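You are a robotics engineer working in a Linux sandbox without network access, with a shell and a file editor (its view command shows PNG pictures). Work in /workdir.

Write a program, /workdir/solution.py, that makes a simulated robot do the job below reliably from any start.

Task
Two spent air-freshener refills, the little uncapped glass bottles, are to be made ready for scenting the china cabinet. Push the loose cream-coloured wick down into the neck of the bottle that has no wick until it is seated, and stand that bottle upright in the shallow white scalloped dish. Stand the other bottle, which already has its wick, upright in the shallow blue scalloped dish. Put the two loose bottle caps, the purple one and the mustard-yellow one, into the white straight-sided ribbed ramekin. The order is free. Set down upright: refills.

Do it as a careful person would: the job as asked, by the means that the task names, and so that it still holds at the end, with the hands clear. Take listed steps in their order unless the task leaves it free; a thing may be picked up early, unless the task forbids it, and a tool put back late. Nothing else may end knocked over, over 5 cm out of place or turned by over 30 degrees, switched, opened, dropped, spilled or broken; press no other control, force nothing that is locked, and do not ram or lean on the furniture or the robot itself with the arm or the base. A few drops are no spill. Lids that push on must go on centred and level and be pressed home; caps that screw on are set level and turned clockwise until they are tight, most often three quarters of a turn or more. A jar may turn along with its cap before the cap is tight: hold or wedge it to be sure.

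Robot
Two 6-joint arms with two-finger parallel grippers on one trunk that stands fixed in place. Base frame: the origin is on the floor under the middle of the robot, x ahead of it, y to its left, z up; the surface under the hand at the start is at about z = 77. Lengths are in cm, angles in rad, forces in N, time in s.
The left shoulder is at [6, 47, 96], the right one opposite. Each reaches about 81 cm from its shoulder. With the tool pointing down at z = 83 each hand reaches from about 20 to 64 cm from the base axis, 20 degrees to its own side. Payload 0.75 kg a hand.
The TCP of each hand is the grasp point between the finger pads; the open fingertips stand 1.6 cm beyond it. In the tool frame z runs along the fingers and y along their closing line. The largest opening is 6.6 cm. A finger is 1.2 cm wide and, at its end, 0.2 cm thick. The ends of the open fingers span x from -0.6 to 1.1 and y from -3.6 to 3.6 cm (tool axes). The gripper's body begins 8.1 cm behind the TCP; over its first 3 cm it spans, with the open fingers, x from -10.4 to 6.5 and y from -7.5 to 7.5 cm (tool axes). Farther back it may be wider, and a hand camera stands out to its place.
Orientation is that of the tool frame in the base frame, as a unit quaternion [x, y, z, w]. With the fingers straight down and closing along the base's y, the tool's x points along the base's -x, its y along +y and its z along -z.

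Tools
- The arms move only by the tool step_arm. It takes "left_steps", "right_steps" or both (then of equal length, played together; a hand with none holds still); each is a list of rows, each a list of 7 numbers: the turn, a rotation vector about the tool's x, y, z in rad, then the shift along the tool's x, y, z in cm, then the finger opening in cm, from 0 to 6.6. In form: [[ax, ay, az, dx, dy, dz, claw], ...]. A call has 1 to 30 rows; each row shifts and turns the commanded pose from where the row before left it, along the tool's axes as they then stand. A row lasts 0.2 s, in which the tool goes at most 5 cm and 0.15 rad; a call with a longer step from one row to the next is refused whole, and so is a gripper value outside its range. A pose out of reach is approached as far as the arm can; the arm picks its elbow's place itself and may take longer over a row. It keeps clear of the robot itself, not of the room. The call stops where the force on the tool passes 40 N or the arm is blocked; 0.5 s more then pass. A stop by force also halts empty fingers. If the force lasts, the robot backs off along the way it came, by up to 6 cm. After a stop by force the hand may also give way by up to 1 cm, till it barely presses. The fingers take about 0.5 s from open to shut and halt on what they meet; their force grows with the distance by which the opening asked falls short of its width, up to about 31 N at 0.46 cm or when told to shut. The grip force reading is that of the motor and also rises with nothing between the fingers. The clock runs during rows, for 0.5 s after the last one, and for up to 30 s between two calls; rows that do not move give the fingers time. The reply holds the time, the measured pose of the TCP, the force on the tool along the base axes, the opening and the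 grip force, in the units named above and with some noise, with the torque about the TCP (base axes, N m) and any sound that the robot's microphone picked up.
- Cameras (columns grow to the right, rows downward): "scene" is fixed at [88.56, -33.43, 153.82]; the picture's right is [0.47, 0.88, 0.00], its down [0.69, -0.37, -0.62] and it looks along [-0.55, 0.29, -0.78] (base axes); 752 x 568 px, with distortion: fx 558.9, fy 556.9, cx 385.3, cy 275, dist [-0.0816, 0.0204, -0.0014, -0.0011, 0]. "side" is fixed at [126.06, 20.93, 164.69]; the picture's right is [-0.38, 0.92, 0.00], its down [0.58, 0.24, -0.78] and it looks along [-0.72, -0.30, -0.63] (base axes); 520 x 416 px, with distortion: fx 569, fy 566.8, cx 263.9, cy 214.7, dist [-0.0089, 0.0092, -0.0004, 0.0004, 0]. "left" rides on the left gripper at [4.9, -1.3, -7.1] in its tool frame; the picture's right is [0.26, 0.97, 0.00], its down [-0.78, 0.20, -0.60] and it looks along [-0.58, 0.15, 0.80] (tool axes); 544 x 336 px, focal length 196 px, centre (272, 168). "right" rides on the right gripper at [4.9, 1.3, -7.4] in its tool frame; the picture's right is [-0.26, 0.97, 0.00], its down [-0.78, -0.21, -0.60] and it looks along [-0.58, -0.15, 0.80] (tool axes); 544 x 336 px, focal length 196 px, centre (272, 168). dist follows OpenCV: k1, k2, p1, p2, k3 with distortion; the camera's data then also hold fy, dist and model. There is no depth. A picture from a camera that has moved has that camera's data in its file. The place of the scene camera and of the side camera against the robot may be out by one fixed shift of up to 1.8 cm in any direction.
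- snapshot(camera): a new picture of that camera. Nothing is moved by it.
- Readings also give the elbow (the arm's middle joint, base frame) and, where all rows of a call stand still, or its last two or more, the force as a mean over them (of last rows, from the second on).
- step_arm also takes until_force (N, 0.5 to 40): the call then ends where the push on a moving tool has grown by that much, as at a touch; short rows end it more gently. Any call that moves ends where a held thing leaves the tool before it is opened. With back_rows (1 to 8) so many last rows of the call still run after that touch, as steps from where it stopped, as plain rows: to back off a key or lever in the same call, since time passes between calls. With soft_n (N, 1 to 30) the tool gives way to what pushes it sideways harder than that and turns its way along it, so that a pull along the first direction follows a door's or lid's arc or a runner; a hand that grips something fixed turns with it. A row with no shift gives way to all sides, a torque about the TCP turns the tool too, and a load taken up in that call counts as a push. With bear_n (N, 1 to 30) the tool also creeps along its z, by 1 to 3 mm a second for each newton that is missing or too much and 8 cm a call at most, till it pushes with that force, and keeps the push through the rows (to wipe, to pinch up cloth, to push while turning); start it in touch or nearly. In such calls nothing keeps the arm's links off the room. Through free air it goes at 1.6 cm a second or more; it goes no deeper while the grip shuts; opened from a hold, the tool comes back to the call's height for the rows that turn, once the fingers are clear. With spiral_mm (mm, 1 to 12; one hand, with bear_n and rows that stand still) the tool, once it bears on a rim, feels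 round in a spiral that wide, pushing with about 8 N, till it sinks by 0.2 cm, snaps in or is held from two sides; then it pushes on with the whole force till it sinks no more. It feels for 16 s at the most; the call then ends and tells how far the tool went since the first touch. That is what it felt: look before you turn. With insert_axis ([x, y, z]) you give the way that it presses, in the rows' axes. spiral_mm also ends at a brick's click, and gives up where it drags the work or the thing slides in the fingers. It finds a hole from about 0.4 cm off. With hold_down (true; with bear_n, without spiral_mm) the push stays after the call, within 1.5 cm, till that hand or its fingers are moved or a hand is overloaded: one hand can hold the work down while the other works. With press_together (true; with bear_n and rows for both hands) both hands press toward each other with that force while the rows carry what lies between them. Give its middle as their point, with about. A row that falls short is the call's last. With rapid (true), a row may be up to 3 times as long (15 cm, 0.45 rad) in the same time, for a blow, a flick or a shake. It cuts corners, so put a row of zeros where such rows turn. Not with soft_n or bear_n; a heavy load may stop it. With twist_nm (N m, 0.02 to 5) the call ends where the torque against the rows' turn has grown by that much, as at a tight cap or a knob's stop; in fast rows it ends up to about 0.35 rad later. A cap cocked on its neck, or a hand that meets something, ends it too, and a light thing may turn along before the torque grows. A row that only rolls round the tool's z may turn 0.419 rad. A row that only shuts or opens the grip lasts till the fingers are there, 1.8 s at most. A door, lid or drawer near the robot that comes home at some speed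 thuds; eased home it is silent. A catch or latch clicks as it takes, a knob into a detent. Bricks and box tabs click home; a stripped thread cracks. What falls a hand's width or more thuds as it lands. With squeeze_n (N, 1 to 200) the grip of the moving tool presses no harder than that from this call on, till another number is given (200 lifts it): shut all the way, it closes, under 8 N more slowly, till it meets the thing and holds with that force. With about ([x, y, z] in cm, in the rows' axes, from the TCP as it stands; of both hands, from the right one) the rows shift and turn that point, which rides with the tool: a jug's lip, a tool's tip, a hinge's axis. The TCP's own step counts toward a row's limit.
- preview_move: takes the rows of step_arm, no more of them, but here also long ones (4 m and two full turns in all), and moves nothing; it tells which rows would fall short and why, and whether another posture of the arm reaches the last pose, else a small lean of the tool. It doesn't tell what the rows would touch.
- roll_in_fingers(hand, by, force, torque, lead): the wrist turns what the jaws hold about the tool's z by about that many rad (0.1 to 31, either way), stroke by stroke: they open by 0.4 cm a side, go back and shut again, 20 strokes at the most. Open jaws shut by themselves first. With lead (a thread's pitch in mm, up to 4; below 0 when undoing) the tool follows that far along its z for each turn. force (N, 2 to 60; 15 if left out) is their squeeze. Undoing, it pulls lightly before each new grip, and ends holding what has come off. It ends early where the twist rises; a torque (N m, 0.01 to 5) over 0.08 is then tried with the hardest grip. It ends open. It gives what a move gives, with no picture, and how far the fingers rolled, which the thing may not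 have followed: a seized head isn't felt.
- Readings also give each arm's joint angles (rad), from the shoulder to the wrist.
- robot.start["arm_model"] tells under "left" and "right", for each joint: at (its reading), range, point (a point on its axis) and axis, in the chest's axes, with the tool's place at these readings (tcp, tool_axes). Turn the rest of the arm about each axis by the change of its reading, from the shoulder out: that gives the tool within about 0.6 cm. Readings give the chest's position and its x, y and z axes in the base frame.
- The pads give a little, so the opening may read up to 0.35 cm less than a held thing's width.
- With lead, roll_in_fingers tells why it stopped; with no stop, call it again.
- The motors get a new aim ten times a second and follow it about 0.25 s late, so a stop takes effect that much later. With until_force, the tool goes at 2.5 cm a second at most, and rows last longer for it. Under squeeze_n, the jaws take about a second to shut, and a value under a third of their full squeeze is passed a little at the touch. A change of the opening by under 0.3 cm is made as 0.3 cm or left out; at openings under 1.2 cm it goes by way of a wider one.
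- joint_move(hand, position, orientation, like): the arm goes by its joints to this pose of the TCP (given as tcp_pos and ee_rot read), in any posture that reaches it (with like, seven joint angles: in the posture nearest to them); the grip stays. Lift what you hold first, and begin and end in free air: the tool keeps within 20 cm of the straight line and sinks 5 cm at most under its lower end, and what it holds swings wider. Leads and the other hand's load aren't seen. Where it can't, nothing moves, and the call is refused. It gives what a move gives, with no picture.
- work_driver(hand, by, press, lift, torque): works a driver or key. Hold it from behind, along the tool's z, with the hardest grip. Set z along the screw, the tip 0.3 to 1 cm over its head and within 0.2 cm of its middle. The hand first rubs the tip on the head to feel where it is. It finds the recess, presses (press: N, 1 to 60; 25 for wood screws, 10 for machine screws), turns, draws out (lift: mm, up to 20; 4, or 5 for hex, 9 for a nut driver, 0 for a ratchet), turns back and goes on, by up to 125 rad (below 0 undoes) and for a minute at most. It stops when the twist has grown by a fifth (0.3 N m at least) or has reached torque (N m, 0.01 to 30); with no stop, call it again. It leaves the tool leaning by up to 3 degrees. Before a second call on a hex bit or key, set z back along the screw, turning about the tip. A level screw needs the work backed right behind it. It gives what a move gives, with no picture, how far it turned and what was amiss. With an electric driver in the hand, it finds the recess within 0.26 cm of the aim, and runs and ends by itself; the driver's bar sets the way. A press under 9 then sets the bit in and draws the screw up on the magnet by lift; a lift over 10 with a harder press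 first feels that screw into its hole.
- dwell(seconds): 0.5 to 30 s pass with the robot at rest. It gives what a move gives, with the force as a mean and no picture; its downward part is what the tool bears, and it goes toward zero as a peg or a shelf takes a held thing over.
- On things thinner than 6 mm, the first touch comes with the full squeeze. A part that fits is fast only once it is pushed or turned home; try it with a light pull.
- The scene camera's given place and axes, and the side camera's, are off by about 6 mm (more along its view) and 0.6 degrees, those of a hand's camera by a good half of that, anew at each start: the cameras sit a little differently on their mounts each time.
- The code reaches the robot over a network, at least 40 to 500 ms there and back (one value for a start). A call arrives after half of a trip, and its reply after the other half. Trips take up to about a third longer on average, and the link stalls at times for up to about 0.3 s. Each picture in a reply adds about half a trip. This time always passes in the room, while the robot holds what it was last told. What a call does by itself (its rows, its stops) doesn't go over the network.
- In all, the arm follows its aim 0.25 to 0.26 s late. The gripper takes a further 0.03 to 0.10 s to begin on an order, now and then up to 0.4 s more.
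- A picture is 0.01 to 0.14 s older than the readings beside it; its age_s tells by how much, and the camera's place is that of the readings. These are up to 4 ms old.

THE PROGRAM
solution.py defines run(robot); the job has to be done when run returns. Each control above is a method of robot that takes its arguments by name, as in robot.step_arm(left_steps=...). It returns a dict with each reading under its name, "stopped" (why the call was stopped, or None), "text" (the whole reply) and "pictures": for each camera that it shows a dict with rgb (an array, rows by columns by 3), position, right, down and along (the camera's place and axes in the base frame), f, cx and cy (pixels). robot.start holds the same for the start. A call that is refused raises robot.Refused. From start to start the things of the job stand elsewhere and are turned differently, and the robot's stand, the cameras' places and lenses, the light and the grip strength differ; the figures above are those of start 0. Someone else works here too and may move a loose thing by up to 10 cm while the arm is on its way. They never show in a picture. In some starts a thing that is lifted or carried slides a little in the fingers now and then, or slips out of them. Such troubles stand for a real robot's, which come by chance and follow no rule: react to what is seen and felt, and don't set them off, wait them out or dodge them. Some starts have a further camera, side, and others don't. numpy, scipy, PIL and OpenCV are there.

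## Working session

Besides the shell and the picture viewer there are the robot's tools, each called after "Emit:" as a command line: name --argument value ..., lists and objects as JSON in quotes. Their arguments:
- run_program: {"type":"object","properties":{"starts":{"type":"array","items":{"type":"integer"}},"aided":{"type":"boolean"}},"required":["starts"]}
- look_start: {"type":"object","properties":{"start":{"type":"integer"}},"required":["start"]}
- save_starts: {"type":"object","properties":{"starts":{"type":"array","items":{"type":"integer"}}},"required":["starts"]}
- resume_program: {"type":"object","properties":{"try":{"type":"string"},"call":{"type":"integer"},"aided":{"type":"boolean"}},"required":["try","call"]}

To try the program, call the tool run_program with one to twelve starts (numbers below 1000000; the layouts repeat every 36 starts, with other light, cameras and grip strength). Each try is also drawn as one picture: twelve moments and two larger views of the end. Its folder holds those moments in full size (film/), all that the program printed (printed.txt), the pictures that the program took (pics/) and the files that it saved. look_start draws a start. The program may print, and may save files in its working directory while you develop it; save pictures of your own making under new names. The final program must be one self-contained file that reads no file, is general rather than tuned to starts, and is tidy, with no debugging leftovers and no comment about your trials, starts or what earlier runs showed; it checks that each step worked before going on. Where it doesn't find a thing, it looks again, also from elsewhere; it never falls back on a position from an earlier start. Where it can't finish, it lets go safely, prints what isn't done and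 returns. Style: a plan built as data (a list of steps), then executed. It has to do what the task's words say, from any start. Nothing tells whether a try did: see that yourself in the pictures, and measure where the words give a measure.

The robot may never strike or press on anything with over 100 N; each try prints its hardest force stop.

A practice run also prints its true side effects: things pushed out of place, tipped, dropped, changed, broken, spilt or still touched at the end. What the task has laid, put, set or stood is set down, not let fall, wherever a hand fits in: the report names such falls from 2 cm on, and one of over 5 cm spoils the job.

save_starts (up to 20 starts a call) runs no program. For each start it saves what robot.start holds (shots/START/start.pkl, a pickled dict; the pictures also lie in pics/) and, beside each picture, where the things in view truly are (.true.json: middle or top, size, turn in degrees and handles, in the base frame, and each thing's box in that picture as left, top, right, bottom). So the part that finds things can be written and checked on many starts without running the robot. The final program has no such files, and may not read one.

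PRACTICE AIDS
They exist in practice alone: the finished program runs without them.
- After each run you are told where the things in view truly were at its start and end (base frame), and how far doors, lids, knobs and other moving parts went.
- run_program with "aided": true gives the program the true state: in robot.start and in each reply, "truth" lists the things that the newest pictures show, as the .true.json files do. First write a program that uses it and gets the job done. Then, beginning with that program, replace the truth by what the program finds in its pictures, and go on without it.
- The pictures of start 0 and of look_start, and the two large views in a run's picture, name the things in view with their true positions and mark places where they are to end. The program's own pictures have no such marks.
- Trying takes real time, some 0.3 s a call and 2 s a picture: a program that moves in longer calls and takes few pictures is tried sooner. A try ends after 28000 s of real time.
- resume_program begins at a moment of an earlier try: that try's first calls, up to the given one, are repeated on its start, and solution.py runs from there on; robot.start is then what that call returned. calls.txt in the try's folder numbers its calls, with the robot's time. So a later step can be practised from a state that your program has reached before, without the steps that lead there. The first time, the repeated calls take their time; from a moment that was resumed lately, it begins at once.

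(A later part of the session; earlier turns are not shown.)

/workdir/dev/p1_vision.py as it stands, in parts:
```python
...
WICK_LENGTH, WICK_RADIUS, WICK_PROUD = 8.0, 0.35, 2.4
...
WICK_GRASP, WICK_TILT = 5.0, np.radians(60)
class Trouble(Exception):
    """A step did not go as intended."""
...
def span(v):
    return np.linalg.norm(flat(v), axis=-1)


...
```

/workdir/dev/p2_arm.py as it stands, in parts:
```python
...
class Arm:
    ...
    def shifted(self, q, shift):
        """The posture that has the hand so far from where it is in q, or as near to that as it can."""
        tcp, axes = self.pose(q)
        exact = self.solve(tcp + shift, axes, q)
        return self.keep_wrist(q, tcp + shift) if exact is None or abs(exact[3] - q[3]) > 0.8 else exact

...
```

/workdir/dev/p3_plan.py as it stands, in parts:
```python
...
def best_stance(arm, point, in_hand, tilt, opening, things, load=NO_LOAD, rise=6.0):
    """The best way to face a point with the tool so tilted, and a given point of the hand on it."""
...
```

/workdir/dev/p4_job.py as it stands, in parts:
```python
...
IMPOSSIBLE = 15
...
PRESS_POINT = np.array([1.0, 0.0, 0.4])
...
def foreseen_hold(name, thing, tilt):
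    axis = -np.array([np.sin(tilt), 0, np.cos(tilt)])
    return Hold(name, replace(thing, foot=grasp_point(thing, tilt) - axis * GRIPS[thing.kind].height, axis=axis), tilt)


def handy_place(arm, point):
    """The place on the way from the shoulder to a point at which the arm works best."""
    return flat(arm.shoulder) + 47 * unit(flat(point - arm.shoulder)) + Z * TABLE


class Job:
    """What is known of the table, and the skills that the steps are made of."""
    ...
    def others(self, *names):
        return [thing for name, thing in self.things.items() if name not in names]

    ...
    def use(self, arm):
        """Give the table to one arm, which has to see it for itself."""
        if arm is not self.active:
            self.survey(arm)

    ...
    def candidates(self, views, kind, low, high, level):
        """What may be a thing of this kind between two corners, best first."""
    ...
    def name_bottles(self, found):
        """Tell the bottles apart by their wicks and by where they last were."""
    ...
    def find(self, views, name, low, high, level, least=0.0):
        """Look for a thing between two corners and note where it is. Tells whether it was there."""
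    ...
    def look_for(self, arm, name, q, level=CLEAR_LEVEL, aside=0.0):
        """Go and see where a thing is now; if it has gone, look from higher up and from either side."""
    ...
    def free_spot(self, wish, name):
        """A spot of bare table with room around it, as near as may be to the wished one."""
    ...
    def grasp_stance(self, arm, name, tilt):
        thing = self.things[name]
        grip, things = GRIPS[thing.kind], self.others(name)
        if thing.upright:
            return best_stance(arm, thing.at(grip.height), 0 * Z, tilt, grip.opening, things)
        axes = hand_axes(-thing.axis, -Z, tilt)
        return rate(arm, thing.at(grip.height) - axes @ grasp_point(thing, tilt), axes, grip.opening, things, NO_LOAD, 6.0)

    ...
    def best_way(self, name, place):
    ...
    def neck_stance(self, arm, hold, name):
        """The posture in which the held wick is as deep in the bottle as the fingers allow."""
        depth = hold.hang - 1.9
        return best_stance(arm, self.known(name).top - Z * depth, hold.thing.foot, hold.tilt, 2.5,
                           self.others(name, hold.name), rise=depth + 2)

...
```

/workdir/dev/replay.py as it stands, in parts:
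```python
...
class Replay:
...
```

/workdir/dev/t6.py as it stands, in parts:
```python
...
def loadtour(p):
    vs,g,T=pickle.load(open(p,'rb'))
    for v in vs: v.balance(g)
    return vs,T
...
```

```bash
                raise Trouble(f"the {arm.side} hand cannot get at the {name}")
            first = self.look_for(arm, name, stance.q, aside=4.0 * (name == "wick"))
            thing, stance = self.things[name], self.grasp_stance(arm, name, tilt)
            if thing.upright != expected.upright:
                raise Trouble(f"the {name} has toppled")
            if span(thing.middle - expected.middle) > 3.5 or stance.cost > IMPOSSIBLE:
                continue
            hover = max(thing.top[2] + thing.upright * thing.proud + 2.4, arm.pose(stance.q)[0][2] + 3.0)
            self.travel(arm, self.lookout(arm, thing.middle, stance.q, hover) if thing.upright
                        else arm.at_height(stance.q, hover), hover)
            second = arm.snap()
            self.things[name] = refine([first, second], thing)
            stance = self.grasp_stance(arm, name, tilt)
            if refine([second], self.things[name]).score > FOUND and stance.cost < IMPOSSIBLE:
                self.travel(arm, arm.at_height(stance.q, hover), hover)
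                return self.take(arm, name, tilt, stance.q)
        raise Trouble(f"the {name} does not stay in view")

    def take(self, arm, name, tilt, q):
        """Go down on a thing and grip it; a wick is gripped with the fingertips on the table."""
        thing, grip = self.things[name], GRIPS[kind_of(name)]
        if name != "wick" and arm.lower(q, 0.9):
            raise Trouble(f"the hand met something above the {name}")
        if name == "wick" and not (arm.lower(arm.shifted(q, -1.5 * Z), 0.3) and arm.tcp[2] < arm.pose(q)[0][2] + 0.9):
            raise Trouble("the fingertips did not meet the table beside the wick")
        arm.grip(0.0, squeeze_n=grip.squeeze)
        arm.rest()
        if not -0.5 < arm.opening - 2 * KINDS[thing.kind].radius < 0.5:
            raise Trouble(f"the fingers did not close on the {name}")
        if name == "wick":
            crossing = arm.tcp + arm.axes @ grasp_point(thing, tilt)
            axis = unit(np.cross(Z, arm.axes[:, 1]))
            thing = refine([arm.snap()], replace(thing, foot=crossing + axis * dot(thing.foot - crossing, axis), axis=axis))
        foot, axis = arm.axes.T @ (thing.foot - arm.tcp), arm.axes.T @ thing.axis
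        if name != "wick":
            foot, axis = foot * [1, 0, 1], unit(axis * [1, 0, 1])
        arm.held = Hold(name, replace(thing, foot=foot, axis=axis), tilt, arm.joints)
        arm.rise(2.0)
        self.check_hold(arm)

    def deliver(self, arm, place):
        """Carry the held thing low over the table to its place, see that the place is still there, and stand it on it."""
        hold, vessel = arm.held, place if isinstance(place, str) else None
        level = self.things[hold.name].level * 0 + TABLE + hold.hang + (6.2 if vessel == "ramekin" else 4.8)
        for _ in range(4):
            stance = self.release_stance(arm, hold, place)
            if stance.cost > IMPOSSIBLE:
                break
            self.travel(arm, arm.at_height(stance.q, level), level)
            if vessel:
                expected = self.things[vessel]
                if not self.notice(self.glance(arm), vessel):
                    self.look_for(arm, vessel, stance.q, level, aside=6.0)
                moved = self.things[vessel].foot - expected.foot
                if span(moved) > 1.0:
                    continue
                stance.q = arm.shifted(stance.q, moved)
                self.travel(arm, arm.at_height(stance.q, level), level)
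            stands = arm.lower(arm.shifted(stance.q, -1.5 * Z), 0.4)
            self.check_hold(arm)
            if not stands or arm.tcp[2] - arm.pose(stance.q)[0][2] > (2.0 if vessel == "ramekin" else 3.2):
                raise Trouble(f"the {hold.name} did not come to stand where it should")
            return self.let_go(arm, arm.pose(stance.q)[0][2] - hold.hang)
        raise Trouble(f"the {arm.side} hand cannot get the {hold.name} to its place")

    def let_go(self, arm, level):
        """Open the hand round a thing that rests on this level, and rise clear of it."""
        hold, arm.held = arm.held, None
        thing = hold.placed(arm.tcp, arm.axes)
        thing = replace(thing, axis=Z if thing.upright else unit(flat(thing.axis)))
        self.things[hold.name] = replace(thing, foot=thing.foot + Z * (level - thing.level))
        cramped = self.inside(hold.name, "ramekin")
        for opening in (arm.opening + 0.6, arm.opening + 1.4 if cramped else GRIPS[thing.kind].opening):
            arm.grip(min(opening, OPEN))
        arm.rise(3.0)
        arm.go(arm.at_height(arm.goal, max(CLEAR_LEVEL, arm.tcp[2])), step=1.5)

    def carry(self, name, way):
        if way.cost > IMPOSSIBLE + 5:
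            raise Trouble(f"neither hand can get the {name} to its place")
        self.pick(way.arm, name, way.tilt)
        self.deliver(way.arm, way.place)
        way.arm.grip(OPEN)
        self.look_for(way.arm, name, way.arm.goal)

    def put(self, name, vessel):
        """Stand a thing in a vessel, by way of the table where it lies awkwardly or no one hand reaches both."""
        for _ in range(4):
            thing, way = self.known(name), self.best_way(name, vessel)
            if way.cost > 5:
                spot = self.free_spot(BETWEEN_ARMS if thing.upright else thing.middle, name)
                if span(spot - thing.foot) > 8 or not thing.upright:
                    detour = self.best_way(name, spot)
                    way = detour if detour.cost + 3 < way.cost else way
            self.carry(name, way)
            if self.is_in(name, vessel):
                return
        raise Trouble(f"the {name} did not get into the {vessel}")

    def is_in(self, name, vessel):
        if name in self.unseen or not self.inside(name, vessel):
            return False
        thing = self.things[name]
        return vessel == "ramekin" or (thing.upright and span(thing.foot - self.things[vessel].foot) < 1.6)

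    # ---- the wick

    def neck_stance(self, arm, hold, name):
        """The posture in which the held wick is as deep in the bottle as the fingers allow."""
        depth = hold.hang - 1.9
        return best_stance(arm, self.known(name).top - Z * depth, hold.thing.foot, hold.tilt, 2.5,
                           self.others(name, hold.name), rise=depth + 2)

    def fit_wick(self, name, bottle):
        """Take the wick by its dark end, find the neck with its tip, and push it home."""
        arm = self.arms[0]
        if not self.known(bottle).proud:
            hold = foreseen_hold(name, self.known(name), WICK_TILT)
            arm = min(self.arms, key=lambda arm: self.grasp_stance(arm, name, WICK_TILT).cost + 3 * (arm.side == "left"))
            thing, handy = self.things[bottle], handy_place(arm, self.things[bottle].foot)
            if not thing.upright or span(thing.foot - handy) > 11 or self.neck_stance(arm, hold, bottle).cost > 2.5:
                self.carry(bottle, self.best_way(bottle, self.free_spot(handy, bottle)))
            self.pick(arm, name, WICK_TILT)
            self.thread(arm, bottle, self.aim(arm, bottle))
        self.press_home(arm, bottle)

    def aim(self, arm, name):
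        """Look at the neck and at the upright wick from both sides, and give the posture for going in."""
        hold = arm.held
        for _ in range(4):
            expected, stance = self.things[name], self.neck_stance(arm, hold, name)
            if stance.cost > IMPOSSIBLE:
                break
            views = [self.look_for(arm, name, stance.q, expected.top[2] + hold.hang + 3.0)]
            bottle, stance = self.things[name], self.neck_stance(arm, hold, name)
            if span(bottle.foot - expected.foot) > 3.5 or stance.cost > IMPOSSIBLE:
                continue
            axes = arm.pose(stance.q)[1]
            for aside in (-3.5, 3.5):
                tcp = bottle.top + Z * 2.0 - unit(flat(axes[:, 2])) * 2.5 + axes[:, 1] * aside - axes @ hold.thing.foot
                self.travel(arm, arm.keep_wrist(stance.q, tcp), tcp[2])
                views.append(self.glance(arm))
            bottle, slide = refine(views[1:], bottle, 0.6), wick_slide(views, hold.thing)
            hold.slide(slide if abs(slide) > 0.4 else 0.0)
            if bottle.score > FOUND:
                self.things[name] = bottle
                return stance.q
        raise Trouble(f"the wick cannot be brought over the {name}")

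    def dab(self, arm, name, q, offset):
        """Lower the tip on the collar, always in the same way. Tells whether it met it, and how far from the hole."""
        hold, (tcp, axes) = arm.held, arm.pose(q)

        def with_tip(height):
            return arm.shifted(q, self.things[name].top + offset + Z * height - axes @ hold.thing.foot - tcp)

        def collar_in_view():
            view = self.glance(arm)
            self.check_hold(arm)
            bottle = refine([view], self.things[name], 0.3)
            if bottle.score < FOUND:
                raise Trouble(f"the {name} is no longer under the wick")
            return view, bottle

        run_in = 0.02 * np.where(with_tip(-1.0) - with_tip(1.2) < -2e-3, -1, 1)
        arm.go(with_tip(1.5) - run_in, step=0.8)
        view, bottle = collar_in_view()
        self.things[name] = replace(bottle, foot=flat(bottle.foot) + Z * self.things[name].level)
        bare = view.sample(bottle.top + COLLAR_SPOTS)[0]
        arm.creep(with_tip(1.2) - run_in)
        arm.creep(with_tip(1.2))
        met = arm.lower(with_tip(-1.2), 0.15, give=0.22)
        return met, tip_on_collar(*collar_in_view(), bare)

    def thread(self, arm, name, q):
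        """Dab the tip on the collar and correct what it misses by, until it goes in; then lower the wick and let go."""
        hold, offset = arm.held, 0 * Z
        for count in range(14):
            met, miss = self.dab(arm, name, q, offset)
            top = self.things[name].top

            def depth():
                return (top - hold.placed(arm.tcp, arm.axes).foot)[2]

            if met:
                hold.slide(depth())
            if span(miss) < (0.1 if met else 0.3):
                arm.lower(arm.shifted(arm.goal, -Z * (hold.hang - 1.9 - depth())), 0.25, give=0.3 if met else 0.6)
                self.check_hold(arm)
                if depth() > 2.0:
                    break
            elif not met:
                hold.slide(wick_slide([arm.snap()], hold.thing))
            offset = offset - 0.8 * miss + (0.07 * heading(2.4 * count) if span(miss) < 0.06 else 0)
            arm.rise(max(depth(), 0) + 1.2)
        else:
            raise Trouble("the wick does not find the neck")
        arm.held = None
        del self.things[hold.name]
        self.things[name] = replace(self.things[name], proud=WICK_PROUD)
        arm.grip(2.5)
        arm.rise(6.0, step=0.8)

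    def press_home(self, arm, name):
        """Press on the wick with the shut fingers until it stands no prouder than a seated one."""
        self.use(arm)
        if span(arm.tcp - self.things[name].foot) > 4:
            self.look_for(arm, name, posture(arm, *self.things[name].top + Z * 6, 0, 0.5, 0))
        top = self.things[name].top
        stance = best_stance(arm, top + Z * WICK_PROUD, PRESS_POINT, WICK_TILT, 0.0, self.others(name), rise=4.0)
        if stance.cost > IMPOSSIBLE:
            raise Trouble("the hand cannot get at the wick in the bottle")
        above = arm.shifted(stance.q, Z * 4.0)
        self.travel(arm, above, arm.pose(above)[0][2])
        arm.grip(0.0)
        for _ in range(5):
            met = arm.lower(arm.shifted(stance.q, -1.2 * Z), 0.3)
            proud = (arm.tcp + arm.axes @ PRESS_POINT - top)[2]
            if proud < WICK_PROUD + 0.5:
                break
        self.seated = met and proud < WICK_PROUD + 0.5
        arm.rise(4.0, step=0.8)
        arm.grip(OPEN)
        self.look_for(arm, name, arm.goal, CLEAR_LEVEL + 1)

    def is_seated(self, name, bottle):
        return self.seated

    # ---- when something goes wrong

    def put_back(self, arm):
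        arm.rise(2.5)
        arm.hop(arm.command)
        self.check_hold(arm)
        if arm.held:
            hold = arm.held
            self.travel(arm, arm.shifted(hold.taken_at, Z * 4), max(arm.tcp[2], arm.pose(hold.taken_at)[0][2] + 4))
            arm.lower(arm.shifted(hold.taken_at, -1.5 * Z), 0.4)
            self.let_go(arm, self.things[hold.name].level)

    def withdraw(self, arm):
        if arm.held:
            arm.lower(arm.at_height(arm.goal, TABLE + 1), 0.4)
            self.let_go(arm, TABLE)
        arm.grip(min(arm.opening + 1.5, OPEN))
        arm.go(arm.at_height(arm.goal, max(CLEAR_LEVEL + 2, arm.tcp[2])), step=1.0)
        arm.hop(arm.command)

    def make_safe(self):
        """Put back whatever is still held, and lift the open hand clear."""
        for arm in self.arms:
            for action in (self.put_back, self.withdraw) if arm.held else (self.withdraw,):
                try:
                    action(arm)
                except Trouble as trouble:
                    print(f"While making safe: {trouble}.")


# ---------------------------------------------------------------- the plan

@dataclass(frozen=True)
class Step:
    """One step: a skill, the check that it has worked, the thing, where it goes, and a step that comes first."""
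    skill: Callable
    check: Callable
    thing: str
    goal: str
    after: "Step" = None

    def done(self, job):
        return self.check(job, self.thing, self.goal)

    def due(self, job):
        return not self.done(job) and (self.after is None or self.after.done(job))

    def __str__(self):
        return f"the {self.thing} into the {self.goal}"


FIT_WICK = Step(Job.fit_wick, Job.is_seated, "wick", "bare bottle")
PLAN = [
    Step(Job.put, Job.is_in, "purple cap", "ramekin"),
    Step(Job.put, Job.is_in, "yellow cap", "ramekin"),
    Step(Job.put, Job.is_in, "wicked bottle", "blue dish"),
    FIT_WICK,
    Step(Job.put, Job.is_in, "bare bottle", "white dish", after=FIT_WICK),
]
TRIES = 5


def run(robot):
    job, tries = Job(robot), dict.fromkeys(PLAN, 0)
    for _ in range(TRIES * len(PLAN)):
        try:
            job.take_stock()
            if not any(step.due(job) and tries[step] < TRIES for step in PLAN):
                break
            for step in sorted(PLAN, key=lambda step: tries[step] // 2):
                if step.due(job) and tries[step] < TRIES:
                    tries[step] += 1
                    step.skill(job, step.thing, step.goal)
                    if not step.done(job):
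                        raise Trouble(f"{step} has not worked")
        except Trouble as trouble:
            print(f"Trouble: {trouble}.")
            job.make_safe()
    try:
        for arm in job.arms:
            job.park(arm)
    except Trouble as trouble:
        print(f"While parking: {trouble}.")
    for step in PLAN:
        print(f"{'Done' if step.done(job) else 'NOT DONE'}: {step}.")
E
sed -i 's/self.things\[hold.name\].level \* 0 + //' p4_job.py
python - <<'E'
s=open('/workdir/dev/rec.py').read()
a=s.index("_trace(Job, 'survey'"); b=s.index("_run = run")
s=s[:a]+'''_trace(Job, 'survey', lambda a, r: 'unseen %s' % a[0].unseen + ''.join('\\n      %s: %s' % (n, _fmt(t)) for n, t in a[0].things.items()))
_trace(Job, 'best_way', lambda a, r: '%.2f %s %s' % (r.cost, r.arm and r.arm.side, r.tilt))
_trace(Job, 'notice', lambda a, r: a[2] + ': ' + _fmt(a[0].things[a[2]]), False)
_trace(Job, 'take', lambda a, r: '%s op %.2f foot %s q %s' % (a[2], a[1].opening, a[1].held.thing.foot, a[1].joints), False)
_trace(Job, 'let_go', lambda a, r: '', False)
_trace(Job, 'aim', lambda a, r: _fmt(a[0].things[a[2]]), False)
def _dab(a, r):
    f = unit(flat(a[1].axes[:, 2])); s = np.cross(Z, f); h = a[1].held; d = h.placed(a[1].tcp, a[1].axes).foot - a[0].things[a[2]].top
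    return 'MISS %.2f %.2f offset %.2f %.2f model %.2f %.2f z %.2f bottle %s %s' % (r[1] @ f, r[1] @ s, a[4] @ f, a[4] @ s, d @ f, d @ s, d[2], a[0].things[a[2]].foot, _tw())
_trace(Job, 'dab', _dab, False)
_trace(Job, 'thread', lambda a, r: _tw(), False)
_trace(Job, 'press_home', lambda a, r: 'seated %s %s' % (a[0].seated, _tw()), False)
_trace(Arm, 'calibrate', lambda a, r: '%s %s' % (np.degrees(a[0].offsets), a[0].mount[:3]))
_creep = Arm.creep; _SH = []
def _cr(s, q, *a):
    _creep(s, q, *a); _SH.append(s.tcp - s.pose(q)[0])
Arm.creep = _cr
_lower = Arm.lower
def _lo(s, end, *a, **k):
    del _SH[:]; r = _lower(s, end, *a, **k)
    _R[0].note('lower', r, 'r %.0f' % span(s.tcp - s.shoulder), 'left %.2f' % (s.tcp[2] - s.pose(end)[0][2]), 'xy', _SH[-1][:2], 'Fz %.1f' % s.force[2], 'short', ' '.join('%.0f' % (100 * v[2]) for v in _SH))
    return r
Arm.lower = _lo
_trace(globals(), 'wick_slide', None, False)
class _Abort(BaseException): pass
_safe = Job.make_safe; _NT = [0]; MAX_TROUBLE, MAX_CALLS = 2, 1100
def _ms(s):
    _R[0].note('MAKE SAFE', _tb.format_exc().strip().split('\\n')[-1]); _NT[0] += 1; _safe(s)
    if _NT[0] >= MAX_TROUBLE: raise _Abort
Job.make_safe = _ms
'''+s[b:]
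s=s.replace("    except Exception: print(","    except _Abort: print('aborted')\n    except Exception: print(")
s=s.replace("        def f(**kw):\n","        def f(**kw):\n            if len(s.log) > MAX_CALLS: raise _Abort\n")
open('/workdir/dev/rec.py','w').write(s)
E
cat p1_vision.py p2_arm.py p3_plan.py p4_job.py > sol.py; python -m pyflakes sol.py 2>&1 | head; ./build.sh p1_vision.py p2_arm.py p3_plan.py p4_job.py rec.py
```

```text
python3.13: No module named pyflakes
1540 ../solution.py
```

```bash
cd /workdir/dev; python - <<'E'
s=open('p4_job.py').read()
a=s.index("        self.use(arm)\n        if span(arm.tcp - self.things[name].foot) > 4:"); b=s.index("        above = arm.shifted(stance.q, Z * 4.0)")
s=s[:a]+'''        self.use(arm)
        if span(arm.tcp - self.things[name].foot) > 4:
            self.look_for(arm, name, self.press_stance(arm, name).q)
        top, stance = self.things[name].top, self.press_stance(arm, name)
'''+s[b:]
s=s.replace('''    def press_home(self, arm, name):''','''    def press_stance(self, arm, name):
        stance = best_stance(arm, self.things[name].top + Z * WICK_PROUD, PRESS_POINT, WICK_TILT, 0.0, self.others(name), rise=4.0)
        if stance.cost > IMPOSSIBLE:
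            raise Trouble("the hand cannot get at the wick in the bottle")
        return stance

    def press_home(self, arm, name):''')
open('p4_job.py','w').write(s)
E
cat p1_vision.py p2_arm.py p3_plan.py p4_job.py > sol.py; ./build.sh p1_vision.py p2_arm.py p3_plan.py p4_job.py rec.py
# offline smoke test with an ideal fake robot that shows the recorded tour
cat > t9.py <<'E'
from t6 import *
from replay import Replay
import time
for run in sys.argv[1:]:
    R=Replay(run); J=S.Job(R); vs,T=loadtour(f'/tmp/w/t_{run}_r.pkl'); J.views=vs; J.active=J.arms[0]; t0=time.time()
    for name in S.VESSELS+S.CAPS: J.find(vs,name,S.WORK_LOW,S.WORK_HIGH,77)
    J.name_bottles(J.candidates(vs,'bottle',S.WORK_LOW,S.WORK_HIGH,77)); J.find(vs,'wick',S.WORK_LOW,S.WORK_HIGH,77)
    print(run,'%.0fs'%(time.time()-t0),{n:(t.foot.round(1).tolist(),round(t.score,2)) for n,t in J.things.items()})
    for st in S.PLAN:
        t0=time.time()
        if st.thing!='wick':
            w=J.best_way(st.thing,st.goal); print('  ',st,round(w.cost,2),w.arm and w.arm.side,w.tilt,'%.1fs'%(time.time()-t0))
        else:
            a=J.arms[0]; h=S.foreseen_hold('wick',J.things['wick'],S.WICK_TILT); b=J.things['bare bottle']
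            print('   wick',J.grasp_stance(a,'wick',S.WICK_TILT).cost,J.neck_stance(a,h,'bare bottle').cost,S.span(b.foot-a.shoulder),J.free_spot(S.handy_place(a,b.foot),'bare bottle'),J.free_spot(S.BETWEEN_ARMS,'yellow cap'))
E
python t9.py 010_start5 010_start9 010_start14
```

```text
1543 ../solution.py
010_start5 20s {'white dish': ([63.6, -16.7, 77.1], 0.82), 'blue dish': ([29.3, 12.9, 77.1], 0.97), 'ramekin': ([40.5, -0.5, 77.0], 0.93), 'purple cap': ([23.1, -17.6, 77.1], 0.89), 'yellow cap': ([49.8, -30.7, 77.1], 0.9), 'bare bottle': ([32.2, -37.9, 77.1], 0.96), 'wicked bottle': ([41.1, -13.2, 77.1], 0.86), 'wick': ([34.3, -23.5, 77.6], 0.99)}
   the purple cap into the ramekin 2.5 right 0.35 1.6s
   the yellow cap into the ramekin 2.04 right 0.15 1.0s
   the wicked bottle into the blue dish 1.25 right 0.35 0.1s
   wick 1.1529804131846926 0.5512499999999985 27.6932458949067 [ 52.42 -38.    77.11] [30.   -4.   77.11]
   the bare bottle into the white dish 1.5 right 0.7 0.1s
010_start9 15s {'white dish': ([72.1, -20.5, 77.2], 0.7), 'blue dish': ([43.1, 10.8, 77.2], 0.99), 'ramekin': ([59.6, -1.0, 77.2], 0.75), 'purple cap': ([32.3, -6.3, 77.3], 0.84), 'yellow cap': ([60.5, -39.3, 77.1], 0.93), 'bare bottle': ([47.2, -30.5, 77.1], 0.97), 'wicked bottle': ([47.2, -15.2, 77.2], 0.81), 'wick': ([40.0, -25.1, 77.7], 0.99)}
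   the purple cap into the ramekin 3.94 right 0.7 0.7s
   the yellow cap into the ramekin 3.89 right 0.7 0.4s
   the wicked bottle into the blue dish 1.56 right 0.7 0.1s
   wick 1.3732898111083958 0.2163645560314983 44.40088877403625 [ 49.65 -29.56  77.18] [37.    0.   77.18]
   the bare bottle into the white dish 1.92 right 0.7 0.1s
010_start14 17s {'white dish': ([61.6, -17.3, 77.4], 0.87), 'blue dish': ([30.0, 1.0, 77.1], 1.0), 'ramekin': ([56.4, 4.0, 77.5], 0.79), 'purple cap': ([31.7, -21.8, 77.2], 0.91), 'yellow cap': ([65.0, -27.8, 77.6], 0.87), 'bare bottle': ([48.4, -25.1, 77.4], 0.88), 'wicked bottle': ([45.0, -13.6, 77.4], 0.84), 'wick': ([38.1, -23.8, 77.8], 1.0)}
   the purple cap into the ramekin 15.37 right 0.85 0.3s
   the yellow cap into the ramekin 15.37 right 0.85 0.3s
   the wicked bottle into the blue dish 0.33 right 0.15 0.1s
   wick 1.0565522472786064 0.2358514169958718 47.78610163713767 [ 47.75 -25.42  77.41] [41.   -4.   77.41]
   the bare bottle into the white dish 0.99 right 0.35 0.1s
```

Emit:
run_program --starts '[1,5,2,9,14,20]' --aided true

```text
start 1: the program ran to its end; ended at 1071 s after 631 calls; force stops 0; side effects: none; picture: runs/011_start1/film.png
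truly, at the start (base frame, cm): vanilla refill bottle middle [55.1, -33.1, 80.0], turned -179.0 degrees; white scent dish middle [63.4, -20.2, 78.0], turned -74.0 degrees; lavender refill bottle middle [41.0, -14.0, 80.0], turned 180.0 degrees; blue scent dish middle [25.4, 0.9, 78.0], turned -109.0 degrees; lavender refill cap middle [26.6, -15.6, 79.0], turned -134.0 degrees; ramekin middle [52.9, 6.2, 79.3], turned -88.0 degrees; vanilla refill cap middle [45.2, -25.8, 79.0], turned 161.0 degrees; lavender wick middle [41.0, -14.0, 81.5], turned 180.0 degrees; vanilla wick middle [34.0, -20.0, 77.3], turned 180.0 degrees; polish lid middle [65.0, -4.0, 80.3], turned -90.0 degrees; polishing sponge middle [63.5, 10.0, 78.6]; warmer switch middle [51.5, -58.1, 79.3], turned to -12.0 degrees (shut -12.0, open 12.0); silver polish tub middle [65.0, -4.0, 78.8], turned -90.0 degrees; serving spoon middle [51.0, 37.0, 78.1], turned -92.0 degrees; candle warmer middle [58.2, -58.0, 78.7], turned 180.0 degrees; buffet lamp middle [74.6, -61.9, 113.0], turned 180.0 degrees
truly, at the end (base frame, cm): vanilla refill bottle middle [54.7, -33.7, 80.0], turned 178.0 degrees; white scent dish middle [63.4, -20.2, 78.0], turned -74.0 degrees; lavender refill bottle middle [25.2, 1.4, 80.4], turned -151.0 degrees; blue scent dish middle [25.4, 0.9, 78.0], turned -109.0 degrees; lavender refill cap middle [52.6, 5.1, 79.8], turned -95.0 degrees; ramekin middle [51.7, 6.6, 79.3], turned -81.0 degrees; vanilla refill cap middle [50.8, 6.9, 79.8], turned -174.0 degrees; vanilla wick middle [33.7, -19.6, 77.3], turned 180.0 degrees; lavender wick middle [25.2, 1.4, 81.9], turned -151.0 degrees; polish lid middle [65.0, -4.0, 80.3], turned -90.0 degrees; silver polish tub middle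 [65.0, -4.0, 78.8], turned -90.0 degrees; serving spoon middle [51.0, 37.0, 78.1], turned -92.0 degrees; polishing sponge middle [63.5, 10.0, 78.6]
truly, parts that move: warmer switch turns from -12 (shut) to 12 (open) degrees: -12 at the start, -12 to -12 on the way, -12 at the end; lamp button slides from 0 (shut) to 4 (open) mm: -0 at the start, -0 to -0 on the way, -0 at the end
Trouble: the bare bottle is no longer under the wick.
Trouble: the bare bottle is no longer under the wick.
aborted

start 5: the program ran to its end; ended at 1196 s after 650 calls; force stops 0; side effects: none; picture: runs/011_start5/film.png
truly, at the start (base frame, cm): vanilla refill bottle middle [31.6, -38.6, 80.0], turned 120.0 degrees; white scent dish middle [63.5, -18.0, 78.0], turned 29.0 degrees; lavender refill bottle middle [41.0, -14.0, 80.0], turned 180.0 degrees; blue scent dish middle [29.6, 12.4, 78.0], turned -118.0 degrees; lavender refill cap middle [22.8, -18.1, 79.0], turned 52.0 degrees; ramekin middle [40.6, -1.4, 79.3], turned -10.0 degrees; vanilla refill cap middle [49.3, -31.7, 79.0], turned 112.0 degrees; serving spoon middle [51.0, 37.0, 78.1], turned -92.0 degrees; warmer switch middle [51.5, -58.1, 79.3], turned to -12.0 degrees (shut -12.0, open 12.0); vanilla wick middle [34.0, -20.0, 77.3], turned 180.0 degrees; lavender wick middle [41.0, -14.0, 81.5], turned 180.0 degrees; yellow polishing cloth middle [68.9, 37.0, 77.3], its own corners [[78.9, 49.1, 77.4], [57.7, 47.3, 77.4], [59.6, 26.0, 77.3], [80.6, 27.8, 77.4]], 100% lying open; white linen napkin middle [63.8, 69.9, 77.1], its own corners [[81.7, 86.9, 77.3], [49.1, 87.3, 77.1], [47.3, 54.7, 77.1], [80.0, 54.3, 77.1]], 100% lying open; candle warmer middle [58.2, -58.0, 78.7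], turned 180.0 degrees
truly, at the end (base frame, cm): vanilla refill bottle middle [49.3, -33.4, 80.0], turned 120.0 degrees; white scent dish middle [63.5, -18.0, 78.0], turned 29.0 degrees; lavender refill bottle middle [29.6, 12.7, 80.4], turned -113.0 degrees; blue scent dish middle [29.6, 12.4, 78.0], turned -118.0 degrees; lavender refill cap middle [42.2, -0.9, 79.8], turned 2.0 degrees; ramekin middle [40.9, -1.8, 79.3], turned -8.0 degrees; vanilla refill cap middle [41.1, -3.6, 79.8], turned 108.0 degrees; vanilla wick middle [33.9, -19.5, 77.3], turned -180.0 degrees; lavender wick middle [29.6, 12.7, 81.9], turned -113.0 degrees; polish lid middle [65.0, -4.0, 80.3], turned -90.0 degrees; silver polish tub middle [65.0, -4.0, 78.8], turned -90.0 degrees; serving spoon middle [51.0, 37.0, 78.1], turned -92.0 degrees; polishing sponge middle [63.5, 10.0, 78.6]
truly, parts that move: warmer switch turns from -12 (shut) to 12 (open) degrees: -12 at the start, -12 to -12 on the way, -12 at the end; lamp button slides from 0 (shut) to 4 (open) mm: -0 at the start, -0 to -0 on the way, -0 at the end
Trouble: the bare bottle is no longer under the wick.
Trouble: the bare bottle is no longer under the wick.
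aborted

start 2: the program ran to its end; ended at 1111 s after 630 calls; force stops 0; side effects: none; picture: runs/011_start2/film.png
truly, at the start (base frame, cm): vanilla refill bottle middle [42.0, -37.8, 80.0], turned 91.0 degrees; white scent dish middle [56.9, -11.4, 78.0], turned -92.0 degrees; lavender refill bottle middle [46.0, -14.0, 80.0], turned 180.0 degrees; blue scent dish middle [37.5, 0.2, 78.0], turned -173.0 degrees; lavender refill cap middle [46.5, -8.3, 79.0], turned 48.0 degrees; ramekin middle [57.1, 8.2, 79.3], turned 83.0 degrees; vanilla refill cap middle [66.8, -24.7, 79.0], turned -156.0 degrees; vanilla wick middle [39.0, -20.0, 77.3], turned 180.0 degrees; lavender wick middle [46.0, -14.0, 81.5], turned 180.0 degrees; warmer switch middle [56.5, -58.1, 79.3], turned to -12.0 degrees (shut -12.0, open 12.0); candle warmer middle [63.2, -58.0, 78.7], turned 180.0 degrees
truly, at the end (base frame, cm): vanilla refill bottle middle [41.7, -37.7, 80.0], turned 93.0 degrees; white scent dish middle [56.9, -11.4, 78.0], turned -92.0 degrees; lavender refill bottle middle [37.8, 0.3, 80.4], turned -161.0 degrees; blue scent dish middle [37.5, 0.2, 78.0], turned -173.0 degrees; lavender refill cap middle [60.0, 8.0, 79.8], turned 62.0 degrees; ramekin middle [58.1, 9.2, 79.3], turned 78.0 degrees; vanilla refill cap middle [59.1, 10.4, 79.8], turned -141.0 degrees; serving spoon middle [56.0, 37.0, 78.1], turned -92.0 degrees; yellow polishing cloth middle [73.9, 37.0, 77.3], its own corners [[83.9, 49.1, 77.4], [62.7, 47.3, 77.4], [64.6, 26.0, 77.3], [85.6, 27.8, 77.4]], 100% lying open; lavender wick middle [37.8, 0.3, 81.9], turned -161.0 degrees; polishing sponge middle [68.5, 10.0, 78.6]; warmer switch middle [56.5,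 -58.1, 79.3], turned to -12.0 degrees (shut -12.0, open 12.0); vanilla wick middle [39.2, -15.4, 77.3], turned 180.0 degrees; candle warmer middle [63.2, -58.0, 78.7], turned 180.0 degrees
truly, parts that move: warmer switch turns from -12 (shut) to 12 (open) degrees: -12 at the start, -12 to -12 on the way, -12 at the end; refill drawer slides from 0 (shut) to 280 (open) mm: 0 at the start, 0 to 0 on the way, 0 at the end; lamp button slides from 0 (shut) to 4 (open) mm: -0 at the start, -0 to -0 on the way, -0 at the end
Trouble: the bare bottle is no longer under the wick.
Trouble: neither hand can get the bare bottle to its place.
aborted

start 9: the program ran to its end; ended at 845 s after 496 calls; force stops 0; side effects: none; picture: runs/011_start9/film.png
truly, at the start (base frame, cm): vanilla refill bottle middle [46.4, -29.3, 80.0], turned 156.0 degrees; white scent dish middle [71.2, -18.7, 78.0], turned -18.0 degrees; lavender refill bottle middle [46.0, -14.0, 80.0], turned -180.0 degrees; blue scent dish middle [41.2, 11.9, 78.0], turned -144.0 degrees; lavender refill cap middle [30.8, -5.6, 79.0], turned 152.0 degrees; ramekin middle [58.0, 0.5, 79.3], turned -174.0 degrees; vanilla refill cap middle [59.9, -37.8, 79.0], turned 172.0 degrees; lavender wick middle [46.0, -14.0, 81.5], turned -180.0 degrees; vanilla wick middle [39.0, -20.0, 77.3], turned -180.0 degrees; warmer switch middle [56.5, -58.1, 79.3], turned to -12.0 degrees (shut -12.0, open 12.0); polishing sponge middle [68.5, 10.0, 78.6]; serving spoon middle [56.0, 37.0, 78.1], turned -92.0 degrees; candle warmer middle [63.2, -58.0, 78.7], turned 180.0 degrees; polish lid middle [70.0, -4.0, 80.3], turned -90.0 degrees; silver polish tub middle [70.0, -4.0, 78.8],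 turned -90.0 degrees
truly, at the end (base frame, cm): vanilla refill bottle middle [46.3, -29.4, 80.0], turned 157.0 degrees; white scent dish middle [71.2, -18.7, 78.0], turned -18.0 degrees; lavender refill bottle middle [40.5, 12.4, 80.4], turned -121.0 degrees; blue scent dish middle [40.7, 12.3, 78.0], turned -144.0 degrees; lavender refill cap middle [59.7, 1.6, 79.8], turned 178.0 degrees; ramekin middle [58.2, 0.8, 79.3], turned -174.0 degrees; vanilla refill cap middle [56.2, 0.8, 79.8], turned 125.0 degrees; vanilla wick middle [38.8, -15.5, 77.3], turned 180.0 degrees; lavender wick middle [40.5, 12.4, 81.9], turned -121.0 degrees; polish lid middle [70.0, -4.0, 80.3], turned -90.0 degrees; silver polish tub middle [70.0, -4.0, 78.8], turned -90.0 degrees; serving spoon middle [56.0, 37.0, 78.1], turned -92.0 degrees; polishing sponge middle [68.5, 10.0, 78.6]
truly, parts that move: warmer switch turns from -12 (shut) to 12 (open) degrees: -12 at the start, -12 to -12 on the way, -12 at the end; lamp button slides from 0 (shut) to 4 (open) mm: -0 at the start, -0 to -0 on the way, -0 at the end
Trouble: neither hand can get the yellow cap to its place.
Trouble: the bare bottle is no longer under the wick.
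aborted

start 14: the program ran to its end; ended at 1268 s after 641 calls; force stops 0; side effects: none; picture: runs/011_start14/film.png
truly, at the start (base frame, cm): vanilla refill bottle middle [49.4, -25.4, 80.0], turned 131.0 degrees; white scent dish middle [62.5, -17.8, 78.0], turned -178.0 degrees; lavender refill bottle middle [46.0, -14.0, 80.0], turned 180.0 degrees; blue scent dish middle [31.0, 0.6, 78.0], turned -35.0 degrees; lavender refill cap middle [32.5, -22.1, 79.0], turned 33.0 degrees; ramekin middle [57.4, 3.5, 79.3], turned 173.0 degrees; vanilla refill cap middle [65.8, -28.2, 79.0], turned -122.0 degrees; lavender wick middle [46.0, -14.0, 81.5], turned 180.0 degrees; vanilla wick middle [39.0, -20.0, 77.3], turned 180.0 degrees
truly, at the end (base frame, cm): vanilla refill bottle middle [48.6, -25.3, 80.0], turned 128.0 degrees; white scent dish middle [62.5, -17.8, 78.0], turned -178.0 degrees; lavender refill bottle middle [31.6, 0.9, 80.4], turned -155.0 degrees; blue scent dish middle [31.0, 0.6, 78.0], turned -35.0 degrees; lavender refill cap middle [58.3, 4.3, 79.8], turned 82.0 degrees; ramekin middle [56.9, 4.3, 79.3], turned 171.0 degrees; vanilla refill cap middle [55.9, 4.9, 79.8], turned -80.0 degrees; vanilla wick middle [38.8, -15.9, 77.3], turned -180.0 degrees; lavender wick middle [31.6, 0.9, 81.9], turned -155.0 degrees; polish lid middle [70.0, -4.0, 80.3], turned -90.0 degrees; silver polish tub middle [70.0, -4.0, 78.8], turned -90.0 degrees; serving spoon middle [56.0, 37.0, 78.1], turned -92.0 degrees; polishing sponge middle [68.5, 10.0, 78.6]
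truly, parts that move: warmer switch turns from -12 (shut) to 12 (open) degrees: -12 at the start, -12 to -12 on the way, -12 at the end
Trouble: the left hand cannot get the yellow cap to its place.
Trouble: the right arm was stopped: it found no way there; nothing moved.
aborted

start 20: the program ran to its end; ended at 634 s after 377 calls; force stops 1, the hardest at 40 N; side effects: none; picture: runs/011_start20/film.png
truly, at the start (base frame, cm): vanilla refill bottle middle [53.6, -31.8, 80.0], turned -171.0 degrees; white scent dish middle [58.3, -16.6, 78.0], turned 176.0 degrees; lavender refill bottle middle [41.0, -14.0, 80.0], turned -180.0 degrees; blue scent dish middle [32.7, 11.3, 78.0], turned 137.0 degrees; lavender refill cap middle [27.7, -20.7, 79.0], turned -146.0 degrees; ramekin middle [51.6, 5.0, 79.3], turned 149.0 degrees; vanilla refill cap middle [44.2, -32.6, 79.0], turned -2.0 degrees; lavender wick middle [41.0, -14.0, 81.5], turned -180.0 degrees; vanilla wick middle [34.0, -20.0, 77.3], turned -180.0 degrees; polish lid middle [65.0, -4.0, 80.3], turned -90.0 degrees; polishing sponge middle [63.5, 10.0, 78.6]; silver polish tub middle [65.0, -4.0, 78.8], turned -90.0 degrees; warmer switch middle [51.5, -58.1, 79.3], turned to -12.0 degrees (shut -12.0, open 12.0); serving spoon middle [51.0, 37.0, 78.1], turned -92.0 degrees; candle warmer middle [58.2, -58.0, 78.7], turned 180.0 degrees
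truly, at the end (base frame, cm): vanilla refill bottle middle [52.9, -31.7, 80.0], turned -174.0 degrees; white scent dish middle [58.3, -16.6, 78.0], turned 176.0 degrees; lavender refill bottle middle [33.1, 11.9, 80.4], turned -123.0 degrees; blue scent dish middle [32.7, 11.3, 78.0], turned 137.0 degrees; lavender refill cap middle [52.5, 5.6, 79.8], turned -171.0 degrees; ramekin middle [51.0, 4.3, 79.3], turned 154.0 degrees; vanilla refill cap middle [50.5, 3.6, 79.8], turned 93.0 degrees; vanilla wick middle [33.6, -15.6, 77.3], turned -178.0 degrees; lavender wick middle [33.1, 11.9, 81.9], turned -123.0 degrees; polish lid middle [65.0, -4.0, 80.3], turned -90.0 degrees; silver polish tub middle [65.0, -4.0, 78.8], turned -90.0 degrees; serving spoon middle [51.0, 37.0, 78.1], turned -92.0 degrees; polishing sponge middle [63.5, 10.0, 78.6]
truly, parts that move: warmer switch turns from -12 (shut) to 12 (open) degrees: -12 at the start, -12 to -12 on the way, -12 at the end; lamp button slides from 0 (shut) to 4 (open) mm: -0 at the start, -0 to -0 on the way, -0 at the end
Trouble: the left hand cannot get at the wicked bottle.
Trouble: the right arm was stopped: it found no way there; nothing moved.
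aborted
```

```bash
cd /workdir/runs; grep -v "truth" 011_start1/notes.txt | cut -c1-260
```

```text
49 calibrate  -> None [ 0.   -0.07  0.03  4.46 -1.93  1.56] [0.36 0.1  0.06]
49 survey right -> None unseen set()
      white dish: white dish[ 63.31 -18.4   76.82] sc 0.81
      blue dish: blue dish[24.89  1.78 76.66] sc 0.96
      ramekin: ramekin[52.25  7.79 76.77] sc 0.85
      purple cap: purple cap[ 26.63 -14.72  77.01] sc 0.86
      yellow cap: yellow cap[ 45.26 -24.4   76.94] sc 0.91
      bare bottle: bottle[ 55.35 -31.55  76.96] sc 0.95
      wicked bottle: bottle[ 40.82 -12.76  76.85] sc 0.85 proud
      wick: wick[ 34.11 -23.08  77.31][-0.02  1.    0.  ] sc 0.99
49 best_way purple cap ramekin -> Way(cost=np.float64(3.0550248395438055), arm=<<run_path>.Arm object at 0x7ff69c5939d0>, tilt=0.35, place='ramekin') 3.06 left 0.35
98 calibrate  -> None [-0.    0.1   0.05  4.32 -1.55 -0.92] [ 0.49  0.05 -0.47]
98 survey left -> None unseen set()
      white dish: white dish[ 65.29 -18.24  77.01] sc 0.99
      blue dish: blue dish[26.99  1.76 77.05] sc 0.99
      ramekin: ramekin[54.28  7.74 76.97] sc 0.84
      purple cap: purple cap[ 28.82 -14.44  77.53] sc 0.88
      yellow cap: yellow cap[ 47.29 -24.19  77.49] sc 0.93
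      bare bottle: bottle[ 55.35 -31.55  76.96] sc 0.95
      wicked bottle: bottle[ 40.82 -12.76  76.85] sc 0.85 proud
      wick: wick[ 36.21 -23.14  77.79][-0.03  1.    0.  ] sc 0.98
102 notice  -> True purple cap: purple cap[ 28.5  -14.62  77.53] sc 0.89
110 lower False r 65 left -0.43 xy [-0.1   0.03] Fz 5.1 short -63 -42 -50 -43
113 take  -> None purple cap op 2.42 foot [0.47 0.   2.29] q [-1.22  1.06  0.64 -0.01  1.09  0.  ]
116 notice  -> True ramekin: ramekin[54.34  7.59 76.97] sc 1.00
131 lower True r 64 left 1.44 xy [ 0.13 -0.22] Fz 10.0 short -36 -39 -55 -40 -39 -37 -45 -43 -43 -42 -49 -46 -9 25
135 let_go  -> None 
139 notice  -> True purple cap: purple cap[55.58  6.27 77.97] sc 0.72
139 best_way yellow cap ramekin -> Way(cost=np.float64(17.982735967021508), arm=<<run_path>.Arm object at 0x7ff69c589d30>, tilt=0.85, place='ramekin') 17.98 right 0.85
139 best_way yellow cap [38.   -3.   77.03] -> Way(cost=np.float64(0.7591666845772465), arm=<<run_path>.Arm object at 0x7ff69c589d30>, tilt=0.15, place=array([38.  , -3.  , 77.03])) 0.76 right 0.15
188 survey right -> None unseen set()
      white dish: white dish[ 63.32 -18.39  76.86] sc 0.81
      blue dish: blue dish[24.92  1.75 76.75] sc 0.99
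      ramekin: ramekin[52.17  7.78 76.72] sc 0.89
      purple cap: purple cap[53.62  6.6  77.64] sc 0.55
      yellow cap: yellow cap[ 45.25 -24.42  76.98] sc 0.92
      bare bottle: bottle[ 55.38 -31.55  76.95] sc 0.93
      wicked bottle: bottle[ 40.83 -12.75  76.86] sc 0.86 proud
      wick: wick[ 34.1  -23.03  77.39][-0.02  1.    0.  ] sc 0.99
192 notice  -> True yellow cap: yellow cap[ 45.23 -24.46  76.98] sc 0.92
200 lower False r 45 left 0.00 xy [-0.12  0.13] Fz 5.3 short -14 -14 -15 0
203 take  -> None yellow cap op 2.39 foot [ 0.32 -0.    3.14] q [ 0.53  0.46  1.77  0.01  0.77 -0.  ]
217 lower True r 54 left 1.55 xy [-0.09  0.29] Fz 12.6 short -21 -26 -24 -22 -16 -25 -21 -20 -21 -19 -21 0 38
221 let_go  -> None 
225 notice  -> True yellow cap: yellow cap[37.75 -2.63 77.03] sc 0.92
225 best_way yellow cap ramekin -> Way(cost=np.float64(14.48249999474603), arm=<<run_path>.Arm object at 0x7ff69c5939d0>, tilt=0.15, place='ramekin') 14.48 left 0.15
274 survey left -> None unseen set()
      white dish: white dish[ 65.22 -18.2   77.08] sc 0.99
      blue dish: blue dish[27.03  1.58 76.98] sc 0.99
      ramekin: ramekin[54.12  7.71 77.  ] sc 0.83
      purple cap: purple cap[55.68  6.22 77.77] sc 0.82
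      yellow cap: yellow cap[39.94 -2.7  77.11] sc 0.94
      bare bottle: bottle[ 42.87 -12.86  77.05] sc 0.75
      wicked bottle: bottle[ 40.83 -12.75  76.86] sc 0.86 proud
      wick: wick[ 36.08 -16.73  77.44][-0.03 -1.    0.  ] sc 0.95
278 notice  -> True yellow cap: yellow cap[39.86 -2.8  77.11] sc 0.87
286 lower False r 60 left -0.19 xy [-0.2  -0.04] Fz 5.5 short -48 -50 -35 -19
289 take  -> None yellow cap op 2.42 foot [0.26 0.   2.93] q [-0.97  0.95  0.84 -0.    1.2  -0.  ]
292 notice  -> True ramekin: ramekin[54.04  7.73 77.  ] sc 0.94
307 lower True r 61 left 1.42 xy [0.44 0.24] Fz 7.5 short -49 -35 -47 -34 -26 -26 -28 -31 -30 -33 -17 -1 6 24
311 let_go  -> None 
315 notice  -> True yellow cap: yellow cap[53.84  5.99 79.25][-0.59  0.81  0.  ] sc 0.53
315 best_way wicked bottle blue dish -> Way(cost=np.float64(1.450812324968441), arm=<<run_path>.Arm object at 0x7ff69c589d30>, tilt=0.15, place='blue dish') 1.45 right 0.15
364 survey right -> None unseen set()
      white dish: white dish[ 63.3  -18.41  76.91] sc 0.82
      blue dish: blue dish[24.91  1.75 76.69] sc 0.99
      ramekin: ramekin[51.08  8.18 76.68] sc 0.90
      purple cap: purple cap[51.99  6.88 77.66] sc 0.52
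      yellow cap: yellow cap[50.28  8.53 77.56] sc 0.37
      bare bottle: bottle[ 55.37 -31.54  76.96] sc 0.92
      wicked bottle: bottle[ 40.83 -12.78  76.83] sc 0.87 proud
      wick: wick[ 34.11 -23.03  77.46][-0.02  1.    0.  ] sc 0.99
368 notice  -> True wicked bottle: bottle[ 40.78 -12.67  76.83] sc 0.73 proud
381 lower False r 49 left 0.05 xy [-0.18  0.24] Fz 5.3 short -18 -6 -11 -10 -6 -13 -7 -1 5
384 take  -> None wicked bottle op 3.95 foot [ 0.4 -0.   3. ] q [0.79 0.56 1.6  0.   0.84 0.01]
387 notice  -> True blue dish: blue dish[24.9   1.98 76.69] sc 1.00
401 lower True r 53 left 1.57 xy [-0.25  0.35] Fz 13.5 short -25 -20 -17 -20 -19 -21 -21 -21 -26 -21 -22 5 41
405 let_go  -> None 
409 notice  -> True wicked bottle: bottle[24.6   2.48 77.09] sc 0.58 proud
413 notice  -> True wick: wick[ 33.87 -22.99  77.46][-0.02  1.    0.  ] sc 1.00
430 lower True r 41 left 1.09 xy [-0.29  0.05] Fz 12.7 short -25 -15 -11 -12 -29 -25 -28 -28 -25 -25 -27 -3 25
435 take  -> None wick op 0.49 foot [4.04 0.05 3.9 ] q [ 0.97  0.71  1.49 -0.3   1.39 -0.51]
439 notice  -> False bare bottle: bottle[ 55.37 -31.54  76.96] sc 0.92
442 notice  -> True bare bottle: bottle[ 55.24 -31.68  76.96] sc 0.98
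448 wick_slide  -> 0.04 
448 aim  -> [ 0.02  0.26  1.94  1.45  0.74 -1.96] bottle[ 55.21 -31.66  76.97] sc 0.94
469 lower False r 51 left -0.18 xy [-0.29  0.15] Fz 4.2 short -20 -16 -13 -11 -22 -15 -24 -16 -16 -14 -28 -25 -28 -27 -23 -18
471 dab  -> False [-0.95 -0.15  0.  ] MISS -0.71 0.65 offset 0.00 0.00 model -0.14 0.33 z -1.42 bottle [ 55.89 -30.77  76.97] true wick [54.7, -32.9, 86.1] t105 bottle [55.0, -33.3, 80.0] t0
473 wick_slide  -> -0.52 
477 dab TROUBLE the bare bottle is no longer under the wick
477 thread TROUBLE the bare bottle is no longer under the wick
477 MAKE SAFE <run_path>.Trouble: the bare bottle is no longer under the wick
485 lower True r 41 left 4.30 xy [-0.   -0.04] Fz 12.4 short -19 -18 -3 37
486   !! step_arm ['heard: thud']
489 let_go  -> None 
543 survey right -> None unseen set()
      white dish: white dish[ 63.31 -18.41  76.91] sc 0.81
      blue dish: blue dish[24.9   1.73 76.79] sc 0.92
      ramekin: ramekin[51.09  8.17 76.76] sc 0.86
      purple cap: purple cap[51.99  6.79 77.74] sc 0.53
      yellow cap: yellow cap[50.14  8.53 77.69] sc 0.38
      bare bottle: bottle[ 55.24 -31.75  76.96] sc 0.94
      wicked bottle: bottle[24.62  2.36 77.12] sc 0.73 proud
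      wick: wick[ 33.5  -10.54  77.29][ 0.04 -1.    0.  ] sc 0.99
548 notice  -> True wick: wick[ 33.58 -10.39  77.29][ 0.04 -1.    0.  ] sc 1.00
565 lower True r 41 left 1.30 xy [ 0.06 -0.1 ] Fz 16.8 short -15 -14 -4 -12 -6 -15 -14 -9 -12 -13 -5 13 43
570 take  -> None wick op 0.49 foot [3.09 0.1  3.35] q [0.64 0.4  2.11 0.96 0.54 1.34]
574 notice  -> False bare bottle: bottle[ 55.24 -31.75  76.96] sc 0.94
577 notice  -> True bare bottle: bottle[ 55.   -32.13  76.96] sc 0.98
583 wick_slide  -> -0.22 
583 aim  -> [ 0.01  0.3   1.97  1.52  0.74 -2.06] bottle[ 54.96 -32.11  76.99] sc 0.91
605 lower False r 50 left -0.21 xy [-0.21  0.01] Fz 4.3 short 7 -3 4 -5 1 1 1 -7 -7 -7 -9 -14 -11 -17 -25 -28 -21
607 dab  -> False [-1.24 -0.39  0.  ] MISS -1.08 0.72 offset 0.00 0.00 model -0.18 0.17 z -1.44 bottle [ 55.33 -31.61  76.99] true wick [54.5, -33.7, 85.0] t104 bottle [54.7, -33.7, 80.0] t0
609 wick_slide  -> 0.16 
613 dab TROUBLE the bare bottle is no longer under the wick
613 thread TROUBLE the bare bottle is no longer under the wick
613 MAKE SAFE <run_path>.Trouble: the bare bottle is no longer under the wick
621 lower True r 42 left 4.54 xy [0.14 0.1 ] Fz 17.0 short -3 -6 18 56
625 let_go  -> None 
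631 wall 1421 from 5198
```

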